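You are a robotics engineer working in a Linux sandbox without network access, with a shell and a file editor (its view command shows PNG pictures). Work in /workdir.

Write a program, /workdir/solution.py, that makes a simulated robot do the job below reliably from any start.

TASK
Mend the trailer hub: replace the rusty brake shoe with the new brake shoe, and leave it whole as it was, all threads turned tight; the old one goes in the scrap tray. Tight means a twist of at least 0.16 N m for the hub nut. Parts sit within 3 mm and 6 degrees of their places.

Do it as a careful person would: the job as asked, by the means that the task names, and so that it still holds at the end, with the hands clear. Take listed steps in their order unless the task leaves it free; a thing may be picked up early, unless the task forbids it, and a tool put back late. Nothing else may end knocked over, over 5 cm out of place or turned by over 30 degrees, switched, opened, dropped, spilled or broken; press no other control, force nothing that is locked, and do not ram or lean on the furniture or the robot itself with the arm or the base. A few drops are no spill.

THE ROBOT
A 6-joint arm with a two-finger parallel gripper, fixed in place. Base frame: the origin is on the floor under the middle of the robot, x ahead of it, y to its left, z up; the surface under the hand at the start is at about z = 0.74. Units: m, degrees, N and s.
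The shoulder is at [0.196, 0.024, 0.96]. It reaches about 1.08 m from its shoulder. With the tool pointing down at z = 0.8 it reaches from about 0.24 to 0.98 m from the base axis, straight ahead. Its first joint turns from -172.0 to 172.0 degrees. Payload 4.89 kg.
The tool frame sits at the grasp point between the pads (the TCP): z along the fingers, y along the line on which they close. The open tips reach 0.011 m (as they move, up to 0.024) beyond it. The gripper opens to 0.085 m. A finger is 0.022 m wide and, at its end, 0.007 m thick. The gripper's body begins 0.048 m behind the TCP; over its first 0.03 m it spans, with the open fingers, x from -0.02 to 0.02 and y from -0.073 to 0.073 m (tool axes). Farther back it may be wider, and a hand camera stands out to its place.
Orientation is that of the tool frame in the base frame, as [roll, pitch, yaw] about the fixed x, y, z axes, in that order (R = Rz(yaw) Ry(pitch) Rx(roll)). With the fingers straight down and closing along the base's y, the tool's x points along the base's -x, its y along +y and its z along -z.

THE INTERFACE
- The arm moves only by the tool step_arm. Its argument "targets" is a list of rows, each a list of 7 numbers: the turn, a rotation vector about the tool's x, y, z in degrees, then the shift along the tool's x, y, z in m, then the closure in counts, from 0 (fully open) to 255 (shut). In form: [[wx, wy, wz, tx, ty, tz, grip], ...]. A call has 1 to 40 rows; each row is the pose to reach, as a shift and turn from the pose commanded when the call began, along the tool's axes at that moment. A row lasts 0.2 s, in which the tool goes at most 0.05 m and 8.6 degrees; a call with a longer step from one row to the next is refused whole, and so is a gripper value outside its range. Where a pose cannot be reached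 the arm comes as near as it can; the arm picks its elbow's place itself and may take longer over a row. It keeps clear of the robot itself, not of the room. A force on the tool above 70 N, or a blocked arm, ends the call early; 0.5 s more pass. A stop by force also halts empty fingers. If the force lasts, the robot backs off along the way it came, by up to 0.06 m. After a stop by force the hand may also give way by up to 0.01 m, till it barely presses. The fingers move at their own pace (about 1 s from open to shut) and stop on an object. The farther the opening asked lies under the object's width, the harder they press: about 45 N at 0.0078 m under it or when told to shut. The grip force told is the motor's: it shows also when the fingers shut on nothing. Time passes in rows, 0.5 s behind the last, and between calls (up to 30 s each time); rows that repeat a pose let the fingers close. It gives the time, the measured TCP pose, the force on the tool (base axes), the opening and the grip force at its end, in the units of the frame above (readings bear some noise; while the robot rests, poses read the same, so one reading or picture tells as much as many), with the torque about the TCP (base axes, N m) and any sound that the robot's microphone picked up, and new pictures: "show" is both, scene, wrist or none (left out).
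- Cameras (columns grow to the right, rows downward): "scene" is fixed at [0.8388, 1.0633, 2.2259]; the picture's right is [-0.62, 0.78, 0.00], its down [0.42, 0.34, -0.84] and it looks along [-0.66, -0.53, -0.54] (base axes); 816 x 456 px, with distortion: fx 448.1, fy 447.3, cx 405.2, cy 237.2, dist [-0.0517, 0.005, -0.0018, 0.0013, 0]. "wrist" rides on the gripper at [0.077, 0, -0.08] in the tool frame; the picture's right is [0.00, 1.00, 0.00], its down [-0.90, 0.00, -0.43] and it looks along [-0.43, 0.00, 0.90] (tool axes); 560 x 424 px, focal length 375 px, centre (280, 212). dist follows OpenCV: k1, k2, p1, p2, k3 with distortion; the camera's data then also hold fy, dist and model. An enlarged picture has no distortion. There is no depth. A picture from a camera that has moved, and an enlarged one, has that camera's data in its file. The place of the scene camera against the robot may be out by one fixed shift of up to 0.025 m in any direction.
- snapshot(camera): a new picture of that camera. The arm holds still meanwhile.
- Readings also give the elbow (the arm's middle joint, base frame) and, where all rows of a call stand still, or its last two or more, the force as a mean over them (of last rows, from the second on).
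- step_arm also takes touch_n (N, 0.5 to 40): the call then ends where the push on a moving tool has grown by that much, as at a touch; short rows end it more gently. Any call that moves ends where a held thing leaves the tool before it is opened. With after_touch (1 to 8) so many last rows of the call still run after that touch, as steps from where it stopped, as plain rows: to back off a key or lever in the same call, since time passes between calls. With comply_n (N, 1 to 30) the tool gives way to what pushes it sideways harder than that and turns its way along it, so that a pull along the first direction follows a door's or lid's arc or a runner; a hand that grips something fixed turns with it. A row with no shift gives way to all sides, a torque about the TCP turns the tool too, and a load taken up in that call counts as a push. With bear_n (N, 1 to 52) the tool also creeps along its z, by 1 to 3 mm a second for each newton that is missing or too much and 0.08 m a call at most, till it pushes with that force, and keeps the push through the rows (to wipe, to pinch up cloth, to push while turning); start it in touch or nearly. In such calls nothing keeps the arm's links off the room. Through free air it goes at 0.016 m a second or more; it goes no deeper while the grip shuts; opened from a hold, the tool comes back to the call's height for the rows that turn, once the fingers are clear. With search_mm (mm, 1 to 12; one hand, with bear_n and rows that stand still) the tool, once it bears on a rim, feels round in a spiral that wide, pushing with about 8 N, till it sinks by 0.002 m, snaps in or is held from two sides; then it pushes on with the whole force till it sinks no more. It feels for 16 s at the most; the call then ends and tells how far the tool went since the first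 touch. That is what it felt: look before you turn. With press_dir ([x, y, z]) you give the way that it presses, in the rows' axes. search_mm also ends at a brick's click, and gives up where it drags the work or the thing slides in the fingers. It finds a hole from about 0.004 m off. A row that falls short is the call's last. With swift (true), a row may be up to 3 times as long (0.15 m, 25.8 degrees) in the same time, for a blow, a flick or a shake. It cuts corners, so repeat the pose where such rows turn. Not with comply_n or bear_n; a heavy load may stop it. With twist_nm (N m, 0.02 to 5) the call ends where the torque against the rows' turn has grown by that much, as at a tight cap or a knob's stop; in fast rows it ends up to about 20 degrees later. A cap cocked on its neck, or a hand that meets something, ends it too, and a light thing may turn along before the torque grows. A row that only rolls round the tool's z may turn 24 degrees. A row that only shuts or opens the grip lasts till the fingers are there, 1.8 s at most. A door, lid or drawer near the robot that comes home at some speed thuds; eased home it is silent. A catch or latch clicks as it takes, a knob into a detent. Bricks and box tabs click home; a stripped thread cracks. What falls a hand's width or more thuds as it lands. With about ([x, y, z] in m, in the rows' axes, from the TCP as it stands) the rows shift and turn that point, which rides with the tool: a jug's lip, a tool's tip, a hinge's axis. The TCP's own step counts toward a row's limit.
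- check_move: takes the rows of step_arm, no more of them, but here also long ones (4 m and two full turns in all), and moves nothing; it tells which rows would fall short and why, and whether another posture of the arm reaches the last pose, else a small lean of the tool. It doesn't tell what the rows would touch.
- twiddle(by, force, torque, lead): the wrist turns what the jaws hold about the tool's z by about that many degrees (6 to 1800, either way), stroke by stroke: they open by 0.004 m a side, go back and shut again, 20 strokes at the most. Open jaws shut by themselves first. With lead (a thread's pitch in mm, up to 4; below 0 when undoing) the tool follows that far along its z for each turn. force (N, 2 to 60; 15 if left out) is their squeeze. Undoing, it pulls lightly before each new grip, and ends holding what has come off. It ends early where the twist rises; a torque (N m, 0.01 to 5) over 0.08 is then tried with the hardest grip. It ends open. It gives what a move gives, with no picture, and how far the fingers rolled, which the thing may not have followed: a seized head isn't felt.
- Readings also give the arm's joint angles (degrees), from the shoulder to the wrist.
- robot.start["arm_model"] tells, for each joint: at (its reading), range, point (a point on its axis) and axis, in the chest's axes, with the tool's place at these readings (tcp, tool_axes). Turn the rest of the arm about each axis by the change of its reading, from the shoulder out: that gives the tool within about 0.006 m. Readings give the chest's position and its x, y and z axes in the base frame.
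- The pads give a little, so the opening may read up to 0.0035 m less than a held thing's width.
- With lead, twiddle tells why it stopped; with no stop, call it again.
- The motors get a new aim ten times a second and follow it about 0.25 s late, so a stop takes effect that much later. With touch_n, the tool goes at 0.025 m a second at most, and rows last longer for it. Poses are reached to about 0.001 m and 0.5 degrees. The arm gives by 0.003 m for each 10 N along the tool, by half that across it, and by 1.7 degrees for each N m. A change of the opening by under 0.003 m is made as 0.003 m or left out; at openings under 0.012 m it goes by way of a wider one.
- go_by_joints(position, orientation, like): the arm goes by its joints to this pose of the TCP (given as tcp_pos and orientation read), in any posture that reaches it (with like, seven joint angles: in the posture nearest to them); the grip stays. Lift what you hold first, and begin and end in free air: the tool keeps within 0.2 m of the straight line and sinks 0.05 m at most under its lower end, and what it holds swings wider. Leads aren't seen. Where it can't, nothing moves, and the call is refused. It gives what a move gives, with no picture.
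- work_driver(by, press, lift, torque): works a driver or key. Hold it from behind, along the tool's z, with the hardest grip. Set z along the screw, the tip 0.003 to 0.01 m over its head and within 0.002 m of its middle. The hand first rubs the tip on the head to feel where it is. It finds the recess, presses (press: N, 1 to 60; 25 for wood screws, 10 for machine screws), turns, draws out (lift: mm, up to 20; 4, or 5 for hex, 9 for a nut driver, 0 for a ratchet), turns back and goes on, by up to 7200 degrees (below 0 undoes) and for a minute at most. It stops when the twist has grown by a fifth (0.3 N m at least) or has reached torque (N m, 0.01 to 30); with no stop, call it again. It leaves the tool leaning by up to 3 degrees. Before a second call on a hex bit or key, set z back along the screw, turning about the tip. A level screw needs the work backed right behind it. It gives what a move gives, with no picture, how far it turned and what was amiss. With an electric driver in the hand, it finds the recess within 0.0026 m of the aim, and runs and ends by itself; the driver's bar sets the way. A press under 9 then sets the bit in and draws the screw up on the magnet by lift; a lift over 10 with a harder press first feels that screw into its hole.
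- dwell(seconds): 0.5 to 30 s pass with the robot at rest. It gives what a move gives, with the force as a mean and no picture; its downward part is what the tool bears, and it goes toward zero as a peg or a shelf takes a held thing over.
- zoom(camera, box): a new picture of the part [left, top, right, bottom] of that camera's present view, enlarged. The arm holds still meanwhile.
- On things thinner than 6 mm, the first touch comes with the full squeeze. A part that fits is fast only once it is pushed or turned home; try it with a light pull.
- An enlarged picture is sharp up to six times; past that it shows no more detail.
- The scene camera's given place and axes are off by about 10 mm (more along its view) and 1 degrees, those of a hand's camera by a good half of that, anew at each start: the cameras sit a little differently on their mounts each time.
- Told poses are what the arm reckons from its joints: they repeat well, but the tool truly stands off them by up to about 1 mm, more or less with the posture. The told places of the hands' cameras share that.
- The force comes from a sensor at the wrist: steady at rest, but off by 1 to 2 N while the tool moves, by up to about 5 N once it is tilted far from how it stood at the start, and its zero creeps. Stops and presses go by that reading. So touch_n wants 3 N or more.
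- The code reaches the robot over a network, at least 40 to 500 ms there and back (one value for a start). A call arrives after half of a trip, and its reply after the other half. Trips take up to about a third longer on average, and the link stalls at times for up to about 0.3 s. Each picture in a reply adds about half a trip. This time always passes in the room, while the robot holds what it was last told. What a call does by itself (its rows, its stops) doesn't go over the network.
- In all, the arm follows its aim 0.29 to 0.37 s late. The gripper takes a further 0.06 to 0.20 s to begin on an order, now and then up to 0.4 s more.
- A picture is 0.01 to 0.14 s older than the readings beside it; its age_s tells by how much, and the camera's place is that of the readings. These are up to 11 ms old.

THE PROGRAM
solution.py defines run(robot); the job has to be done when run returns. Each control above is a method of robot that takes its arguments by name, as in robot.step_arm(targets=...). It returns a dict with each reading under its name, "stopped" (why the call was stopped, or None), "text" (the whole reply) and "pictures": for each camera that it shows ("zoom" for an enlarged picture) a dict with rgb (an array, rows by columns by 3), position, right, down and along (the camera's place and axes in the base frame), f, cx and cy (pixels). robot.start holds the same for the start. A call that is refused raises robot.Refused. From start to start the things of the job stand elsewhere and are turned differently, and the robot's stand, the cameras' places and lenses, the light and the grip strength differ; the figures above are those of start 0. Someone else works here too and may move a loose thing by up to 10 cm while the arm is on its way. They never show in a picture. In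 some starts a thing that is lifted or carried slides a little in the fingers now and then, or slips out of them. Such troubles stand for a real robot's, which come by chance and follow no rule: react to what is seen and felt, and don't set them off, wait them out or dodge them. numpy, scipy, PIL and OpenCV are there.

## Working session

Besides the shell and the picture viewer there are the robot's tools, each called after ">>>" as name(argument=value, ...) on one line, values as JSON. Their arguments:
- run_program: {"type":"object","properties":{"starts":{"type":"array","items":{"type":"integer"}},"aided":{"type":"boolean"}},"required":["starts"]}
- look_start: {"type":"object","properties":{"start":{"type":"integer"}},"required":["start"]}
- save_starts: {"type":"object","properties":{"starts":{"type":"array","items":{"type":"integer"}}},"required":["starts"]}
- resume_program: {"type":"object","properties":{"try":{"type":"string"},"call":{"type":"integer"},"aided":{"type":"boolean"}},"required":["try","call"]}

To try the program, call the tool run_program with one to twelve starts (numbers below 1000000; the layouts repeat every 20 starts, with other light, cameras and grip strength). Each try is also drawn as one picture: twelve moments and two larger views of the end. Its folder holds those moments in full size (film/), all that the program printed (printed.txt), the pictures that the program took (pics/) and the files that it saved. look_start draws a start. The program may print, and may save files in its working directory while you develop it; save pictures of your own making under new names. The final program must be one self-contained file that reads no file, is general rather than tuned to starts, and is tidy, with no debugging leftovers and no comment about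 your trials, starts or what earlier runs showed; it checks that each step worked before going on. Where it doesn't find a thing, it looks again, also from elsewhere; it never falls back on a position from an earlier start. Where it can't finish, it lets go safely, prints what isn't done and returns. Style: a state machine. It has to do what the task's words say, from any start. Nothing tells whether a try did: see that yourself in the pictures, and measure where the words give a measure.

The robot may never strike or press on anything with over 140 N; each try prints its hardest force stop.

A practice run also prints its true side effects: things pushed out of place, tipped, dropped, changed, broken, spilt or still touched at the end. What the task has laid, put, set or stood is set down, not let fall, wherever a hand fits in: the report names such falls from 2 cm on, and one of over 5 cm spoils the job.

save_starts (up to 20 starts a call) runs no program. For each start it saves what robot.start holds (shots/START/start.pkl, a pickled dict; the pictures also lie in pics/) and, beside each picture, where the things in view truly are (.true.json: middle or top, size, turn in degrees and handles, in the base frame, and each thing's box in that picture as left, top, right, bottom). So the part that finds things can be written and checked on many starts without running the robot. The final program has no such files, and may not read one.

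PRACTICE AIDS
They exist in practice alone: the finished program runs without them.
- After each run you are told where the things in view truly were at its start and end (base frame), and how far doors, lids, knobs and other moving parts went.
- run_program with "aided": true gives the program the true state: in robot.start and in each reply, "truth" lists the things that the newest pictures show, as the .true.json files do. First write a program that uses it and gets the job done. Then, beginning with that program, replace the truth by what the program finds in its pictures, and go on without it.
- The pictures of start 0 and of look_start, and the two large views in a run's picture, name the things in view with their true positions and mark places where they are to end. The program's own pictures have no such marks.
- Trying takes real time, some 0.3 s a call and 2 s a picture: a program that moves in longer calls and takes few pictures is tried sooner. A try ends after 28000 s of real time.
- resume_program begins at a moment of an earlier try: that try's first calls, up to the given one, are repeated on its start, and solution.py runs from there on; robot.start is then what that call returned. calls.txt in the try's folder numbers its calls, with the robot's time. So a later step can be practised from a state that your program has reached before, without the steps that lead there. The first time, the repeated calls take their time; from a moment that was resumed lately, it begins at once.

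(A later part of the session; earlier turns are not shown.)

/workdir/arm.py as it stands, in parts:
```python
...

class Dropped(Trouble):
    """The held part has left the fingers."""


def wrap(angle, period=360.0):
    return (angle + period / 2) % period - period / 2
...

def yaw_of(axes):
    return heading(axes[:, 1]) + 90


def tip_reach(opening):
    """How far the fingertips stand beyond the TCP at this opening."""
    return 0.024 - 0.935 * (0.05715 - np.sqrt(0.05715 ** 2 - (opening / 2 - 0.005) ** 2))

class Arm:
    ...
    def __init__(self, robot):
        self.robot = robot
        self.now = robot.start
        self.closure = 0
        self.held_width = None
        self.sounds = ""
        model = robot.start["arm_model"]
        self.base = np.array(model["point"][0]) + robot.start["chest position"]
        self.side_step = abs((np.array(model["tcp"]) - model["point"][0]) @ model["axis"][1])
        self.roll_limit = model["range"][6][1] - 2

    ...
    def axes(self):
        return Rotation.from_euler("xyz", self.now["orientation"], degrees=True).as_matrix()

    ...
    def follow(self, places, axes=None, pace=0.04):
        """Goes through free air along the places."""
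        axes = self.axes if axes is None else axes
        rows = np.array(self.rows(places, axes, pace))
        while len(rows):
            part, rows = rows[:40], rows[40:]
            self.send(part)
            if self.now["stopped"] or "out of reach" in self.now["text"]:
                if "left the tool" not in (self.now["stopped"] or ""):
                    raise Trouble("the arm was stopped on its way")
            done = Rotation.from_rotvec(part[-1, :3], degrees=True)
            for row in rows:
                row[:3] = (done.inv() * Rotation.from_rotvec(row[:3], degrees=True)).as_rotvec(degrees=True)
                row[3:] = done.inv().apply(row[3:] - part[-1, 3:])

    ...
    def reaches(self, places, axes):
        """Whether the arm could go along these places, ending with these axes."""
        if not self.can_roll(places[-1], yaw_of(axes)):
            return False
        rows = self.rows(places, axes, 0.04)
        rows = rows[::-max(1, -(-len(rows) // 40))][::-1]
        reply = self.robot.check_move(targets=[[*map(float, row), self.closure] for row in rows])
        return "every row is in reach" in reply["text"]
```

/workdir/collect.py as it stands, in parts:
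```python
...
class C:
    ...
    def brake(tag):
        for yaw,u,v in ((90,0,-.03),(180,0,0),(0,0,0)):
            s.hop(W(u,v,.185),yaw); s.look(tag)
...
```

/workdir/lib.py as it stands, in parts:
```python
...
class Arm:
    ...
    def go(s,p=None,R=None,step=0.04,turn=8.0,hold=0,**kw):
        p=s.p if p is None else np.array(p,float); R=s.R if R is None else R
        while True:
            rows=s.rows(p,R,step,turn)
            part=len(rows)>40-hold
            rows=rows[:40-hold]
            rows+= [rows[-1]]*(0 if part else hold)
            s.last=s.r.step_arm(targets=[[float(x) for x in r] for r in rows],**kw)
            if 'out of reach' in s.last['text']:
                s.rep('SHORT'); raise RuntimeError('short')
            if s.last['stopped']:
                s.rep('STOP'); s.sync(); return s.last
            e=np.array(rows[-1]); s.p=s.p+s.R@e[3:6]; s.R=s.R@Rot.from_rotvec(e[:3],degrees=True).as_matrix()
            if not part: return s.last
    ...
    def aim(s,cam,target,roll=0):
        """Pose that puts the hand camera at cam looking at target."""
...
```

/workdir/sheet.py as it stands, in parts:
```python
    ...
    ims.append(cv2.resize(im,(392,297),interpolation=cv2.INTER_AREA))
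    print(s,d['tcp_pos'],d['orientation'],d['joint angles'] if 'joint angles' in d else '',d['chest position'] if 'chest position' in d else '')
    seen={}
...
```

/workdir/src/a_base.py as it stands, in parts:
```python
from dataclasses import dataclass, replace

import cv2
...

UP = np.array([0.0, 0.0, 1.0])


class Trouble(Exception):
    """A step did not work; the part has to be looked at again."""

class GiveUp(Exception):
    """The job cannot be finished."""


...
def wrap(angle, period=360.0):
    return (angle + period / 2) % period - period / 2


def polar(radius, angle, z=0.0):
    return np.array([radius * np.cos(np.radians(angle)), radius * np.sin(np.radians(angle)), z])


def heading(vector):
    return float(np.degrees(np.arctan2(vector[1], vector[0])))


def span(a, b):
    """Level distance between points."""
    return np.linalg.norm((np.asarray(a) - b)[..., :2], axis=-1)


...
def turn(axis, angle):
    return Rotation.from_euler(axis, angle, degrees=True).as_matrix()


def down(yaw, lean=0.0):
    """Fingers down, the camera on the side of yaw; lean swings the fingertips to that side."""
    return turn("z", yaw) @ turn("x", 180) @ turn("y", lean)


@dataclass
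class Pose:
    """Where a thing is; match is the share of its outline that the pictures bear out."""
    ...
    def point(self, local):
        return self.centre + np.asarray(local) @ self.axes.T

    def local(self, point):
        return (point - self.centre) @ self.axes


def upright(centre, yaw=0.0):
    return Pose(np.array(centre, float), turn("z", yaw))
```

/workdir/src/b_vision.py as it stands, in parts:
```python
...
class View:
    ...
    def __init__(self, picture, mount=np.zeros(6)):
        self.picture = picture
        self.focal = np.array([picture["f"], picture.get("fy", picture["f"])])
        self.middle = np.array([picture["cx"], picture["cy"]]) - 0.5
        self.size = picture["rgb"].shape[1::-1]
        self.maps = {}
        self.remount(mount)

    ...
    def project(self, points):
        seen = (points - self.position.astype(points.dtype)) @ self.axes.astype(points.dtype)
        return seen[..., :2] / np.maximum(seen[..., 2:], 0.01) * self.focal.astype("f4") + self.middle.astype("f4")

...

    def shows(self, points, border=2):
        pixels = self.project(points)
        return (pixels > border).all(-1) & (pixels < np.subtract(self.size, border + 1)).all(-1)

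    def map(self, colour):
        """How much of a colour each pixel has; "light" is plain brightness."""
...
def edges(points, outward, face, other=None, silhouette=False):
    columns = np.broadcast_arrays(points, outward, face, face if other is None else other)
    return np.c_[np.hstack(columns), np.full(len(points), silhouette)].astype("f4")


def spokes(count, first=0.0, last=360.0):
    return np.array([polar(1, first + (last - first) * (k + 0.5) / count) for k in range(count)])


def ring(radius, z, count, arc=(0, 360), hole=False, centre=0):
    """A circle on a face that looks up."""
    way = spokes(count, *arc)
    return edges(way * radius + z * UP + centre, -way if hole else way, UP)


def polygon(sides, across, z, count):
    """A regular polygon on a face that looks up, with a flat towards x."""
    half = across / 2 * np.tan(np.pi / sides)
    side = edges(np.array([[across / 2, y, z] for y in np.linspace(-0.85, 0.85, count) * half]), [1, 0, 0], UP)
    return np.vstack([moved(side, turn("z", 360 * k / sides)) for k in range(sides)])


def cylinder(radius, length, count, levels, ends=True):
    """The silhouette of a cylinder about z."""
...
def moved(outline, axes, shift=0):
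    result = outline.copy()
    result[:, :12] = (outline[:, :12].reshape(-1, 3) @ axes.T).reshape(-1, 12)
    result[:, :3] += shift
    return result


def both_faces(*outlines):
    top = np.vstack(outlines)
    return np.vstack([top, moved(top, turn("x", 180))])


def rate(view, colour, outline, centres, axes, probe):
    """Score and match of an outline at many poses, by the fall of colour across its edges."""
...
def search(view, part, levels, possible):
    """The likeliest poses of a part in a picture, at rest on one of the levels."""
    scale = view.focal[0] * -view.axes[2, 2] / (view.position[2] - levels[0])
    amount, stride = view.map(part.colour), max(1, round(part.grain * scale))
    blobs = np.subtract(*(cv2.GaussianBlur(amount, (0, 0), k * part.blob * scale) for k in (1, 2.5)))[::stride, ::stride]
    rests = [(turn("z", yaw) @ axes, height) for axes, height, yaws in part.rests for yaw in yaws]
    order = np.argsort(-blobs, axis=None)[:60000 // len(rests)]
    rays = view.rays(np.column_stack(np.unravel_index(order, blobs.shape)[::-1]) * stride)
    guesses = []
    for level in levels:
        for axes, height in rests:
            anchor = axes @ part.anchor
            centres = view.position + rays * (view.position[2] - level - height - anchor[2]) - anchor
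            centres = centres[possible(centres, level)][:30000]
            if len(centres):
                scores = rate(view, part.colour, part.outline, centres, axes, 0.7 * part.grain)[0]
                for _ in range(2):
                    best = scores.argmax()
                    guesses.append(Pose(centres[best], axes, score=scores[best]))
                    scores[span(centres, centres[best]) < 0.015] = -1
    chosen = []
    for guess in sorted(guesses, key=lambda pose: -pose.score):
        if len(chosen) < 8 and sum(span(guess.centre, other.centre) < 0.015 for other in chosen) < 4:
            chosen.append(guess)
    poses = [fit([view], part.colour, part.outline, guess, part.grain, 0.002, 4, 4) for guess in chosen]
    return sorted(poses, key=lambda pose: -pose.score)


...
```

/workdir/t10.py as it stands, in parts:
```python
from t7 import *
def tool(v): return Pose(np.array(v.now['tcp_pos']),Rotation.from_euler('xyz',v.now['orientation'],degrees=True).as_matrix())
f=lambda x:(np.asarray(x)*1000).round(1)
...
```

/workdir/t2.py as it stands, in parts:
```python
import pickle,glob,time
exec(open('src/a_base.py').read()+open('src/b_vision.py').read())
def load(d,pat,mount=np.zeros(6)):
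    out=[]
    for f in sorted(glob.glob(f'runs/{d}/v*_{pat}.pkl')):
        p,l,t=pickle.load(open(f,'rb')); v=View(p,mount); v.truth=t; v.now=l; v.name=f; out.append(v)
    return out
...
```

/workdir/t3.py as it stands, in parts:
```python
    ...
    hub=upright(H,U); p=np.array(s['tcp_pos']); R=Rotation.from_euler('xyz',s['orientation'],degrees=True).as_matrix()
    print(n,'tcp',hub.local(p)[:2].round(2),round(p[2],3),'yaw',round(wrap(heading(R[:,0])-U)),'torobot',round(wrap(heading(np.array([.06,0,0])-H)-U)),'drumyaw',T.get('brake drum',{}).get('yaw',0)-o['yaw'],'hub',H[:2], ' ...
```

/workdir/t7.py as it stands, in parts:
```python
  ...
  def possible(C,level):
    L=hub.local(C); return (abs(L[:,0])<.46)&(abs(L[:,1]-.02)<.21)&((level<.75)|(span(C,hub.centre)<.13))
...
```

```bash
cd /workdir && python - <<'E'
s=open('src/a_base.py').read()
s=s.replace('''from dataclasses import dataclass, replace
''','''"""Replaces the rusty brake shoe of a trailer hub and puts the hub together again.

The wrist camera finds every part by fitting its outline to the pictures. A state
machine takes the parts in turn, and looks at each again after it has moved it.
"""
from dataclasses import dataclass
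from enum import Enum, auto
from itertools import product
''')
s=s.replace('''UP = np.array([0.0, 0.0, 1.0])
''','''UP = np.array([0.0, 0.0, 1.0])
LEVEL = np.eye(3)
''')
s=s.replace('''@dataclass
class Pose:''','''def yaw_of(axes):
    """The side on which the camera stands, for these tool axes."""
    return heading(axes[:, 1]) + 90


@dataclass
class Pose:''')
s=s.replace('''        return (point - self.centre) @ self.axes
''','''        return (point - self.centre) @ self.axes

    def carry(self, local):
        return Pose(self.point(local.centre), self.axes @ local.axes)

    def relate(self, pose):
        return Pose(self.local(pose.centre), self.axes.T @ pose.axes)

    def shifted(self, shift):
        return Pose(self.centre + shift, self.axes)
''')
open('src/a_base.py','w').write(s)
s=open('src/b_vision.py').read()
s=s.replace('''            centres = view.position + rays * (view.position[2] - level - height - anchor[2]) - anchor
            centres = centres[possible(centres, level)][:30000]
''','''            points = view.position + rays * (view.position[2] - level - height - anchor[2])
            centres = points[possible(points, level)][:30000] - anchor
''')
s=s.replace('''rate(view, part.colour, part.outline, centres, axes, 0.7 * part.grain)''','''rate(view, part.colour, part.outline_at(axes), centres, axes, 0.7 * part.grain)''')
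s=s.replace('''    poses = [fit([view], part.colour, part.outline, guess, part.grain, 0.002, 4, 4) for guess in chosen]
    return sorted(poses, key=lambda pose: -pose.score)''','''    poses = [part.fit([view], guess, part.grain, 0.002, 4, 4) for guess in chosen]
    return sorted(poses, key=lambda pose: -pose.score)''')
s=s.replace('''    def shows(self, points, border=2):
        pixels = self.project(points)
        return (pixels > border).all(-1) & (pixels < np.subtract(self.size, border + 1)).all(-1)

''','').replace('''        self.size = picture["rgb"].shape[1::-1]
''','')
open('src/b_vision.py','w').write(s)
E
cat > src/c_parts.py <<'E'


# ---------------------------------------------------------------- parts

FULL_OPENING = 0.0853
BOLT_HOLES = spokes(4) * 0.05
ON_SIDE = turn("y", 90)


def tip_reach(opening):
    """How far the fingertips stand beyond the TCP at this opening."""
    return 0.024 - 0.935 * (0.05715 - np.sqrt(0.05715 ** 2 - (opening / 2 - 0.005) ** 2))


@dataclass
class Grasp:
    tool: Pose
    width: float
    opening: float
    cost: float = 0.0
    fits: bool = True       # the part can be put on its seat from this grasp


def pinch(point, axes, width, opening, cost=0.0, fits=True):
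    """The grasp whose fingertips close on a point."""
    return Grasp(Pose(point - axes[:, 2] * tip_reach(width), axes), width, opening, cost, fits)


class Part:
    """A round part, with z along its axis. Subclasses hold the measures of each kind."""
    name = colour = outline = side_outline = None
    home = (0, 0, 0, 0)     # x, y, z and yaw of its seat in the brake's frame
    spot = (0, 0)           # where it waits on the pan, in the hub's frame
    radius = foot = top = 0.0
    width = opening = 0.0   # of the jaws, holding it and on their way in
    tip = 0.0               # height of the fingertips over its centre
    ahead = 0.0             # how far it sits in front of the TCP
    entry = 0.0             # height over its seat at which it meets its pin
    proud = 0.003           # height over its seat at which it may be let go
    play = 0.002            # how far off its seat it may seem in a picture
    press = 0.0             # opening of the fingertips that press it home
    clicks = False
    period = 0              # the turn after which it looks the same; 0 if round
    grain, blob = 0.002, 0.012
    anchor = nose = np.zeros(3)     # the point to look for, and the one to aim with

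    def __init__(self):
        self.pose = self.seat = self.hand = None
        self.fast = False

    def mount(self, brake, facing):
        """Sets its seat, and the hand's yaw there."""
        self.pose = self.seat = upright(brake.point(self.home[:3]), brake.yaw + self.home[3])
        self.hand = brake.yaw if self.ahead else facing

    @property
    def rests(self):
        """Axes, height and yaws of the ways in which it can lie."""
        rests = [(LEVEL, self.foot, np.arange(0, self.period or 1, np.degrees(1.5 * self.grain / self.radius)))]
        if self.side_outline is not None:
            rests.append((ON_SIDE, self.width / 2, np.arange(0, 180, 15)))
        return rests

    @property
    def posts(self):
        """Its body as discs: x, y, z of the top, and radius."""
        return np.array([[0, 0, self.top, self.radius]])

    def posts_at(self, pose):
        radii = self.posts[:, 3]
        return np.c_[pose.point(self.posts[:, :3]) + np.outer(radii * np.sin(np.radians(pose.tilt)), UP), radii]

    def outline_at(self, axes):
        return self.outline if self.side_outline is None or abs(axes[2, 2]) > 0.6 else self.side_outline

    def outline_held(self, hold):
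        return self.outline

    def fit(self, views, pose, *spreads, **options):
        return fit(views, self.colour, self.outline_at(pose.axes), pose, *spreads, **options)

    def topmost(self, pose):
        """The same pose, told with its upper face up."""
        return pose if pose.tilt <= 90 else Pose(pose.centre, pose.axes @ turn("x", 180), pose.match, pose.score)

    def grasps(self, pose):
        if pose.tilt > 45:
            return [pinch(pose.centre - 0.004 * UP, down(heading(pose.axes[:, 2]) + half, lean), self.width,
                          min(2 * self.radius + 0.014, FULL_OPENING), 0.0, False) for half in (0, 180) for lean in (0,)]
        first = pose.yaw + 90 if self.period else self.hand
        return [pinch(pose.centre + self.tip * UP - polar(self.ahead, yaw), down(yaw), self.width, self.opening,
                      0.0, pose.tilt < 5) for yaw in first + np.arange(0, 360, self.period or 15)]


class DustCap(Part):
    name, colour = "dust cap", "light"
    home, spot = (0, 0, 0.1245, 0), (-0.245, 0.115)
    radius, foot, top = 0.032, 0.0235, 0.0235
    width, opening, tip = 0.05, 0.07, 0.0025
    entry, proud, press, clicks = 0.017, 0.004, 0.02, True
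    grain, blob, anchor = 0.003, 0.02, 0.023 * UP
    outline = np.vstack([ring(0.0237, 0.023, 40),
                         edges(spokes(24) * 0.0311 - 0.0015 * UP, spokes(24), UP, spokes(24)),
                         edges(spokes(24) * 0.0246 - 0.0015 * UP, -spokes(24), UP, spokes(24))])

    def topmost(self, pose):
        return pose


class Nut(Part):
    name, colour = "hub nut", "brass"
    home, spot = (0, 0, 0.132, 0), (-0.033, 0.142)
    radius, foot, top, period = 0.0175, 0.008, 0.008, 60
    width, opening, tip = 0.03, 0.046, -0.005
    entry, proud = 0.019, 0.009
    pitch = 0.0015
    anchor = 0.008 * UP
    outline = both_faces(polygon(6, 0.03, 0.008, 6), ring(0.0104, 0.008, 24, hole=True))


class Washer(Part):
    name, colour = "thrust washer", "copper"
    home, spot = (0, 0, 0.121, 0), (0.033, 0.142)
    radius, foot, top = 0.019, 0.003, 0.003
    width, opening, tip = 0.038, 0.052, -0.002
    entry = 0.025
    outline = both_faces(ring(0.0185, 0.003, 32), ring(0.0106, 0.003, 24, hole=True))


class Bearing(Part):
    name, colour = "small bearing", "blue"
    home, spot = (0, 0, 0.1105, 0), (-0.16, 0.138)
    radius, foot, top = 0.0235, 0.0075, 0.0075
    width, opening, tip = 0.047, 0.06, -0.0005
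    entry, proud, press = 0.04, 0.005, 0.029
    grain, anchor = 0.0015, 0.0065 * UP
    outline = both_faces(ring(0.0198, 0.0065, 32), ring(0.0169, 0.0065, 32, hole=True))


class Drum(Part):
    """Its centre lies in the face that has the bolt holes."""
    name, colour = "brake drum", "light"
    home, spot = (0, 0, 0.0825, 0), (-0.26, -0.045)
    radius, foot, top, period = 0.086, 0.0505, 0.0265, 90
    width, opening, tip = 0.066, FULL_OPENING, 0.0005
    entry, proud, play = 0.075, 0.004, 0.0025
    grain, blob = 0.004, 0.04
    posts = np.array([[0, 0, 0, 0.086], [0, 0, 0.0265, 0.034]])
    outline = np.vstack([ring(0.0639, 0, 48)] + [ring(0.0056, 0, 8, hole=True, centre=hole) for hole in BOLT_HOLES])

    def grasps(self, pose):
        return [pinch(pose.point(self.tip * UP), pose.axes @ down(yaw), self.width, self.opening)
                for yaw in range(0, 360, 90)]


class SteadyCap(Part):
    name, colour = "steady cap", "green"
    home, spot = (0.06, 0, 0.067, 0), (-0.147, 0.06)
    radius, foot, top = 0.008, 0.005, 0.005
    width, opening, tip, ahead = 0.016, 0.03, -0.0035, 0.003
    entry, proud, press, clicks = 0.01, 0.008, 0.008, True
    blob = 0.005
    outline = side_outline = np.vstack([cylinder(0.0079, 0.0098, 24, 2), both_faces(ring(0.0027, 0.005, 6, hole=True))])


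class SteadySpring(Part):
    name, colour = "steady spring", "gold"
    home, spot = (0.06, 0, 0.0545, 0), (-0.133, 0.015)
    radius, foot, top = 0.0063, 0.0065, 0.0065
    width, opening, tip, ahead = 0.0125, 0.021, -0.0035, 0.003
    entry, play = 0.024, 0.003
    grain, blob = 0.0015, 0.005
    outline = side_outline = cylinder(0.0053, 0.0119, 24, 3)


class ReturnSpring(Part):
    """A coil along x, with a wire at each end that hooks down into a shoe."""
    name, colour = "return spring", "red"
    spot = (0.19, -0.08)
    radius, foot, top, period = 0.045, 0.0165, 0.0055, 180
    width, opening, tip = 0.046, 0.056, -0.002
    entry, proud, play = 0.011, 0.004, 0.003
    coil, blob, nose = 0.0055, 0.006, -0.015 * UP
    rests = [(LEVEL, 0.0055, np.arange(0, 180, 5))] + [
        (turn("x", roll), height, np.arange(0, 360, 5)) for roll, height in ((30, 0.012), (68, 0.0055), (112, 0.0055))]
    posts = np.array([[x, 0, 0.0055, 0.006] for x in np.linspace(-0.018, 0.018, 5)]
                     + [[side * x, 0, -0.0035, 0.003] for side in (-1, 1) for x in (0.028, 0.035, 0.042)])
    outline = np.vstack([moved(cylinder(0.0049, 0.043, 12, 8), ON_SIDE)] + [piece for side in (-1, 1) for piece in (
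        moved(cylinder(0.001, 0.018, 8, 4, ends=False), ON_SIDE, [side * 0.0325, 0, -0.0045]),
        moved(cylinder(0.001, 0.012, 8, 4, ends=False), LEVEL, [side * 0.0433, 0, -0.0105]),
        edges(np.array([[side * 0.0433, 0, -0.0165]] * 2), -UP, [0, 1, 0], [0, -1, 0], True))])

    def __init__(self, side):
        super().__init__()
        self.home = (0, side * 0.0413, 0.0535, 0)

    def topmost(self, pose):
        return pose

    def grasps(self, pose):
        """By the ends of the coil, above the wires; else across the coil, to get it out into the open."""
        tip = max(self.tip, -0.0045 * pose.axes[2, 2] + 0.0022)
        slope = abs(pose.axes[2, 0])
        by_ends = [pinch(pose.centre + tip * UP, down(pose.yaw + side), self.width, self.opening,
                         10 * slope, pose.tilt < 8) for side in (90, -90)]
        across = [pinch(pose.centre - 0.003 * UP, down(pose.yaw + side), 2 * self.coil, 0.024, 2.0, False)
                  for side in (0, 180)]
        return by_ends + across


def shoe_ends(radii, angle, z):
    return np.vstack([edges(np.array([polar(radius, side * angle, z) for radius in radii]),
                            polar(1, side * (angle + 90)), UP) for side in (-1, 1)])


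class Shoe(Part):
    """Its centre is that of its arc, and x points to the hole for the steady pin."""
    name, colour = "new brake shoe", "light"
    home, spot = (0, 0, 0.0465, 0), (0.23, 0.04)
    radius, foot, top, period = 0.078, 0.0165, 0.0165, 360
    width, opening, tip = 0.0067, 0.018, 0.004
    entry, proud, play = 0.028, 0.005, 0.004
    blob, anchor, nose = 0.002, np.array([0.076, 0, 0.0165]), np.array([0.06, 0, 0])
    sides = (20, 32, 44, -20, -44)      # where along the rim to hold it, the best first
    posts = np.array([[*polar(0.0745, angle, 0.0165), 0.005] for angle in range(-66, 67, 6)]
                     + [[*polar(0.061, angle, 0.0015), 0.011] for angle in range(-60, 61, 12)])
    outline = both_faces(ring(0.0737, 0.0165, 40, (-67, 67), hole=True),
                         shoe_ends(np.linspace(0.0745, 0.0772, 4), 67.5, 0.0165),
                         edges(spokes(30, -67, 67) * 0.078 + 0.0165 * UP, spokes(30, -67, 67), UP, -spokes(30, -67, 67)))

    def outline_held(self, hold):
        """The lining and the holes in front of the fingers; the backing plate shines through the holes."""
        way = spokes(12)
        holes = [edges(polar(0.06, angle) + 0.0032 * way + 0.0015 * face, way, face, -way, True)
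                 for angle in (-43.5, 0, 43.5) for face in (UP, -UP)]
        outline = np.vstack([ring(0.0737, 0.0165, 40, (-50, 50), hole=True), *holes])
        return outline[hold.point(outline[:, :3])[:, 0] > 0.015]

    def grasps(self, pose):
        grasps = []
        for (rank, side), way in product(enumerate(self.sides), (-1, 1)):
            yaw = way * (side - 90)
            usual = abs(wrap(self.seat.yaw + yaw - self.hand)) < 90
            grasps.append(pinch(pose.point(polar(0.0742, way * side, self.tip)), pose.axes @ down(yaw), self.width,
                                self.opening, 0.4 * rank + 2 * (not usual), usual and 0 < side < 40))
        return grasps


class RustyShoe(Shoe):
    name, colour = "rusty brake shoe", "rust"
    grain, blob, anchor = 0.003, 0.01, np.array([0.061, 0, 0.0015])
    sides = (-20, -32, 20, -44, 44)
    outline = both_faces(ring(0.0737, 0.0165, 30, (-70, 70)), ring(0.05, 0.0015, 24, (-70, 70), hole=True),
                         shoe_ends(np.linspace(0.052, 0.068, 5), 70, 0.0015))


def box_outline(half, count):
    """The silhouette of a box's upper and lower edges."""
    return both_faces(*(edges(way * half @ way * way + np.outer(np.linspace(-0.8, 0.8, count), np.cross(UP, way) * half)
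                              + half[2] * UP, way, UP, way, True) for way in spokes(4, -45, 315)))


class Tray(Part):
    name, colour = "scrap tray", "red"
    half = np.array([0.065, 0.095, 0.015])
    radius, foot, top, period = 0.115, 0.015, 0.015, 180
    grain, blob = 0.005, 0.04
    posts = np.array([[x, y, 0.015, 0.022] for x in np.linspace(-0.045, 0.045, 5) for y in np.linspace(-0.075, 0.075, 7)])
    outline = box_outline(half, 12)
E
cat > src/d_arm.py <<'E'


# ---------------------------------------------------------------- the arm

GIVE = 0.0003   # metres by which the arm yields along the tool, for each newton


class Arm:
    """Moves the tool in the base frame. aim is the pose last commanded, which rows are counted from."""

    def __init__(self, robot):
        self.robot = robot
        self.now = robot.start
        self.aim = self.pose
        self.gap = FULL_OPENING
        self.least_width = None
        self.sounds = ""
        model = robot.start["arm_model"]
        self.base = np.array(model["point"][0]) + robot.start["chest position"]
        self.side_step = abs((np.array(model["tcp"]) - model["point"][0]) @ model["axis"][1])
        self.roll_limit = model["range"][6][1] - 3

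    @property
    def pose(self):
        return Pose(np.array(self.now["tcp_pos"], float),
                    Rotation.from_euler("xyz", self.now["orientation"], degrees=True).as_matrix())

    @property
    def force(self):
        return np.array(self.now["force"], float)

    @property
    def opening(self):
        return self.now["grip_width"]

    @property
    def roll(self):
        return self.now["joint angles"][6]

    def posture(self, place, axes):
        """The angles of the first and the last joint, with the fingers down."""
        swing = heading(place - self.base) - np.degrees(np.arcsin(min(1, self.side_step / span(place, self.base))))
        return swing, wrap(swing + 180 - yaw_of(axes))

    def can_roll(self, tool):
        return abs(self.posture(tool.centre, tool.axes)[1]) < self.roll_limit - 3

    def path(self, places, axes, pace):
        """Poses along a polyline. The tool turns on the level stretches, the way that the wrist's range allows."""
        line = np.vstack([self.aim.centre, *places])
        swing, roll = self.posture(line[-1], axes)
        rough = wrap(swing - self.now["joint angles"][0]) - (roll - self.roll)
        spin = rough + wrap(yaw_of(axes) - yaw_of(self.aim.axes) - rough)
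        rest = Rotation.from_matrix(self.aim.axes.T @ turn("z", -spin) @ axes).as_rotvec()
        angle = abs(spin) + np.degrees(np.linalg.norm(rest))
        weights = span(line[1:], line[:-1]) + 1e-9
        weights[1:-1] += 1e-3
        shares = np.r_[0, np.cumsum(weights)] / weights.sum()
        poses = []
        for start, end, before, after in zip(line, line[1:], shares, shares[1:]):
            count = int(np.ceil(max(np.linalg.norm(end - start) / pace, angle * (after - before) / 8, 1e-6)))
            for step in np.arange(1, count + 1) / count:
                share = before + (after - before) * step
                poses.append(Pose(start + (end - start) * step,
                                  turn("z", spin * share) @ self.aim.axes @ Rotation.from_rotvec(rest * share).as_matrix()))
        return poses

    def row(self, pose, gap):
        local = self.aim.relate(pose)
        closure = int(np.clip(round(255 * (1 - gap / FULL_OPENING)), 0, 255))
        return [*map(float, Rotation.from_matrix(local.axes).as_rotvec(degrees=True)), *map(float, local.centre), closure]

    def take(self, reply):
        self.now = reply
        self.sounds += "".join(line for line in reply["text"].split("\n") if line.startswith("heard"))

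    def check_hold(self):
        if self.least_width is not None and self.opening < self.least_width:
            self.least_width = None
            raise Dropped("it has left the fingers")

    def resync(self):
        self.aim = self.pose.shifted(-GIVE * self.force[2] * UP)

    def send(self, steps, **options):
        """Runs steps of (pose, opening); tells whether a touch ended them."""
        resumed = 0
        while steps:
            batch = steps[:40]
            self.take(self.robot.step_arm(targets=[self.row(*step) for step in batch], **options))
            stopped = self.now["stopped"] or ("out of reach" if "out of reach" in self.now["text"] else "")
            self.aim, self.gap = batch[-1]
            if not stopped:
                self.follow_reading()
                self.check_hold()
                steps = steps[40:]
                continue
            if "touch_n" in options and "touch" in stopped:
                way = batch[-1][0].centre - batch[-2][0].centre
                way /= np.linalg.norm(way)
                self.aim = self.aim.shifted(way * ((self.pose.centre - GIVE * self.force - self.aim.centre) @ way))
                self.check_hold()
                return True
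            self.resync()
            self.check_hold()
            resumed += 1
            if "left the tool" not in stopped or resumed > 3:
                raise Trouble(f"the arm was stopped: {stopped}")
            steps = steps[int(np.argmin([np.linalg.norm(np.divide(self.row(*step)[:6], [8] * 3 + [0.03] * 3))
                                         for step in batch])):]
        return False

    def follow_reading(self):
        """Keeps the aim from drifting away from the readings, while nothing bears on the tool."""
        if np.linalg.norm(self.force) < 3:
            miss = self.aim.relate(self.pose)
            twist = np.clip(Rotation.from_matrix(miss.axes).as_rotvec(), -0.01, 0.01)
            self.aim = self.aim.carry(Pose(0.15 * np.clip(miss.centre, -0.001, 0.001),
                                           Rotation.from_rotvec(0.15 * twist).as_matrix()))

    def go(self, places, axes=None, pace=0.03, gap=None):
        """Goes through free air. A new opening is taken once the first place is passed."""
        poses = self.path(places, self.aim.axes if axes is None else axes, pace)
        first = int(np.argmin([np.linalg.norm(pose.centre - places[0]) for pose in poses])) if len(places) > 1 else 0
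        self.send([(pose, self.gap if gap is None or k < first else gap) for k, pose in enumerate(poses)])

    def feel(self, place, way=-UP, force=3.5, pace=0.004):
        """Lines up with place by the reading and goes there along way; tells whether it met something."""
        miss = place - self.pose.centre
        depth = max(miss @ way, 0.001)
        start = self.aim.shifted(miss - (miss @ way) * way)
        count = int(np.clip(np.ceil(depth / pace), 2, 39))
        return self.send([(start.shifted(way * depth * k / count), self.gap) for k in range(count + 1)], touch_n=force)

    def close(self, width):
        """Closes on a thing of this width, with the full squeeze."""
        gap = max(0.0, width - 0.008) if width != SteadySpring.width else 0.008
        self.send([(self.aim, gap)])
        self.least_width = gap + 0.0015

    def release(self, gap, lift):
        self.least_width = None
        self.send([(pose, gap) for pose in [self.aim] + self.path([self.aim.centre + lift], self.aim.axes, 0.02)])

    def rolled(self, start, angle, lift=0.0):
        """Poses that turn the tool about its axis, anticlockwise from above."""
        count = max(1, int(np.ceil(abs(angle) / 20)))
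        return [Pose(start.centre + lift * UP * k / count, start.axes @ turn("z", -angle * k / count))
                for k in range(1, count + 1)]

    def reaches(self, tool):
        if not self.can_roll(tool):
            return False
        poses = self.path([tool.centre + 0.08 * UP, tool.centre], tool.axes, 0.05)
        poses = poses[::-int(np.ceil(len(poses) / 40))][::-1]
        reply = self.robot.check_move(targets=[self.row(pose, self.gap) for pose in poses])
        return "every row is in reach" in reply["text"]


def hand_points(opening):
    """Points on the fingers, the gripper's body, the camera and the wrist, in the tool's frame."""
    half, tip = opening / 2, tip_reach(opening)
    boxes = [((-0.011, 0.011), (side * half, side * (half + 0.007)), tip) for side in (-1, 1)]
    boxes += [((-0.011, 0.011), (-half - 0.014, half + 0.014), -0.012),
              ((-0.018, 0.018), (-half - 0.03, half + 0.03), -0.03),
              ((-0.02, 0.02), (-0.073, 0.073), -0.048),
              ((0.05, 0.1), (-0.035, 0.035), -0.06),
              ((-0.04, 0.04), (-0.04, 0.04), -0.08),
              ((-0.06, 0.06), (-0.06, 0.06), -0.2),
              ((-0.06, 0.06), (-0.06, 0.06), -0.3)]
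    return np.array([[x, y, z] for xs, ys, z in boxes for x in np.linspace(*xs, 5) for y in np.linspace(*ys, 9)])
E
python - <<'E'
s=open('/workdir/src/a_base.py').read()
s=s.replace('''class GiveUp(''','''class Dropped(Trouble):
    """The held part has left the fingers."""


class GiveUp(''')
open('/workdir/src/a_base.py','w').write(s)
E
grep -h "" runs/029_start1/calls.txt | head -30 | cut -c1-200; grep -rh "stopped\|stop" runs/0{1,2}*/printed.txt | cut -c1-160 | sort | uniq | grep -i "touch\|left\|force" | head -8; grep -o "'stopped'.*" -r runs/0*/printed.txt | head -3; python - <<'E'
import pickle,glob
S=set()
for f in glob.glob('/workdir/runs/*/*.pkl'):
    try:
        l=pickle.load(open(f,'rb'))[1]; S.add(l['stopped'])
    except Exception as e: pass
print(S)
E
```

```text
1 1.9 s step_arm
2 2.1 s snapshot
3 3.8 s step_arm
4 4.0 s snapshot
5 7.7 s step_arm
6 7.8 s snapshot
7 9.1 s step_arm
8 9.3 s snapshot
9 15.7 s step_arm
10 15.9 s snapshot
11 17.2 s step_arm
12 17.4 s snapshot
13 20.9 s step_arm
14 21.0 s snapshot
15 23.2 s step_arm
16 23.4 s snapshot
17 26.5 s step_arm
18 26.7 s snapshot
19 29.0 s step_arm
20 31.0 s step_arm
21 32.0 s step_arm
22 33.0 s step_arm
23 34.0 s step_arm
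24 35.0 s step_arm
25 36.0 s step_arm
26 37.6 s step_arm
27 38.8 s step_arm
28 39.0 s check_move
29 39.1 s check_move
30 39.3 s check_move
STOP [0.1999, -0.5268, 0.9298] F [0.0, 0.1, -0.6] w 0.0 | stopped in row 4: the held thing left the tool; the commande []
STOP [0.2128, -0.6693, 0.8209] F [0.6, 1.0, -0.4] w 0.0124 | stopped in row 4: the force on the tool changed by as much a []
STOP [0.2129, -0.6701, 0.8354] F [1.0, 1.0, 0.0] w 0.0159 | stopped in row 3: the force on the tool changed by as much a []
STOP [0.2697, -0.6704, 0.9185] F [0.1, 0.6, 0.9] w 0.0205 | stopped in row 4: the force on the tool changed by as much a []
STOP [0.2697, -0.6709, 0.9134] F [0.3, -0.2, 1.2] w 0.0 | stopped in row 3: the force on the tool changed by as much a []
STOP [0.2698, -0.6702, 0.8956] F [0.0, 0.0, -1.7] w 0.05 | stopped in row 7: the force on the tool changed by as much a []
STOP [0.2699, -0.6702, 0.8888] F [1.1, 1.0, -0.9] w 0.0381 | stopped in row 6: the force on the tool changed by as much a []
STOP [0.27, -0.6701, 0.8449] F [0.4, 1.0, -11.7] w 0.0659 | stopped in row 14: the force on the tool changed by as much  []
runs/008_start0/printed.txt:'stopped': None, 'text': "would fall short: row 2 (row 2: the arm would meet the robot's body; short by 0.06 m and 0.0 degrees; another posture of the arm reaches the last pose)", 'would fall short': "row 2 (row 2: the arm would meet the robot's body; short by 0.06 m and 0.0 degrees; another posture of the arm reaches the last pose)", 'truth': [{'name': 'brake shoe', 'centre': [0.447, -0.616, 0.761], 'size': [0.061, 0.148, 0.033], 'yaw': 171.0, 'tilt': 0, 'foot_top_z': [0.745, 0.778]}, {'name': 'brake drum', 'centre': [0.27, -0.67, 0.815], 'size': [0.172, 0.172, 0.077], 'yaw': -180.0, 'tilt': 0, 'foot_top_z': [0.777, 0.854]}, {'name': 'dust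 cap', 'centre': [0.27, -0.67, 0.87], 'size': [0.064, 0.064, 0.048], 'yaw': -180.0, 'tilt': 0, 'foot_top_z': [0.846, 0.893]}, {'name': 'shoe scrap', 'top': [0.605, -0.595, 0.749], 'size': [0.124, 0.184], 'yaw': 180.0}, {'name': 'stub axle stand', 'centre': [0.27, -0.67, 0.816], 'size': [0.19, 0.19, 0.143], 'yaw': 180.0, 'tilt': 0, 'foot_top_z': [0.745, 0.888]}, {'name': 'brake pan', 'centre': [0.27, -0.65, 0.746], 'size': [0.84, 0.34, 0.013], 'yaw': 180.0, 'tilt': 0, 'foot_top_z': [0.74, 0.753]}, {'name': 'scrap tray', 'centre': [0.605, -0.595, 0.76], 'size': [0.13, 0.19, 0.03], 'yaw': 180.0, 'tilt': 0, 'foot_top_z': [0.745, 0.775]}, {'name': 'brake leaflet', 'centre': [0.336, -0.993, 0.873], 'size': [0.42, 0.193, 0.265], 'yaw': -177.0, 'tilt': 0, 'foot_top_z': [0.74, 1.005]}], 'pictures': {}}
runs/008_start0/printed.txt:'stopped': None, 'text': 'every row is in reach', 'every row is in reach': '', 'truth': [{'name': 'brake shoe', 'centre': [0.447, -0.616, 0.761], 'size': [0.061, 0.148, 0.033], 'yaw': 171.0, 'tilt': 0, 'foot_top_z': [0.745, 0.778]}, {'name': 'brake drum', 'centre': [0.27, -0.67, 0.815], 'size': [0.172, 0.172, 0.077], 'yaw': -180.0, 'tilt': 0, 'foot_top_z': [0.777, 0.854]}, {'name': 'dust cap', 'centre': [0.27, -0.67, 0.87], 'size': [0.064, 0.064, 0.048], 'yaw': -180.0, 'tilt': 0, 'foot_top_z': [0.846, 0.893]}, {'name': 'shoe scrap', 'top': [0.605, -0.595, 0.749], 'size': [0.124, 0.184], 'yaw': 180.0}, {'name': 'stub axle stand', 'centre': [0.27, -0.67, 0.816], 'size': [0.19, 0.19, 0.143], 'yaw': 180.0, 'tilt': 0, 'foot_top_z': [0.745, 0.888]}, {'name': 'brake pan', 'centre': [0.27, -0.65, 0.746], 'size': [0.84, 0.34, 0.013], 'yaw': 180.0, 'tilt': 0, 'foot_top_z': [0.74, 0.753]}, {'name': 'scrap tray', 'centre': [0.605, -0.595, 0.76], 'size': [0.13, 0.19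, 0.03], 'yaw': 180.0, 'tilt': 0, 'foot_top_z': [0.745, 0.775]}, {'name': 'brake leaflet', 'centre': [0.336, -0.993, 0.873], 'size': [0.42, 0.193, 0.265], 'yaw': -177.0, 'tilt': 0, 'foot_top_z': [0.74, 1.005]}], 'pictures': {}}
{None, 'stopped in row 2: the held thing left the tool; the commanded pose is now the measured one', "stopped in row 7: the force on the tool changed by as much as was asked; the commanded pose now lies on the row's line, as far along as the tool got", "stopped in row 5: the force on the tool changed by as much as was asked; the commanded pose now lies on the row's line, as far along as the tool got", "stopped in row 4: the force on the tool changed by as much as was asked; the commanded pose now lies on the row's line, as far along as the tool got", 'it has come off its thread and is still held', "stopped in row 10: the force on the tool changed by as much as was asked; the commanded pose now lies on the row's line, as far along as the tool got", "stopped in row 1: the force on the tool changed by as much as was asked; the commanded pose now lies on the row's line, as far along as the tool got"}
```

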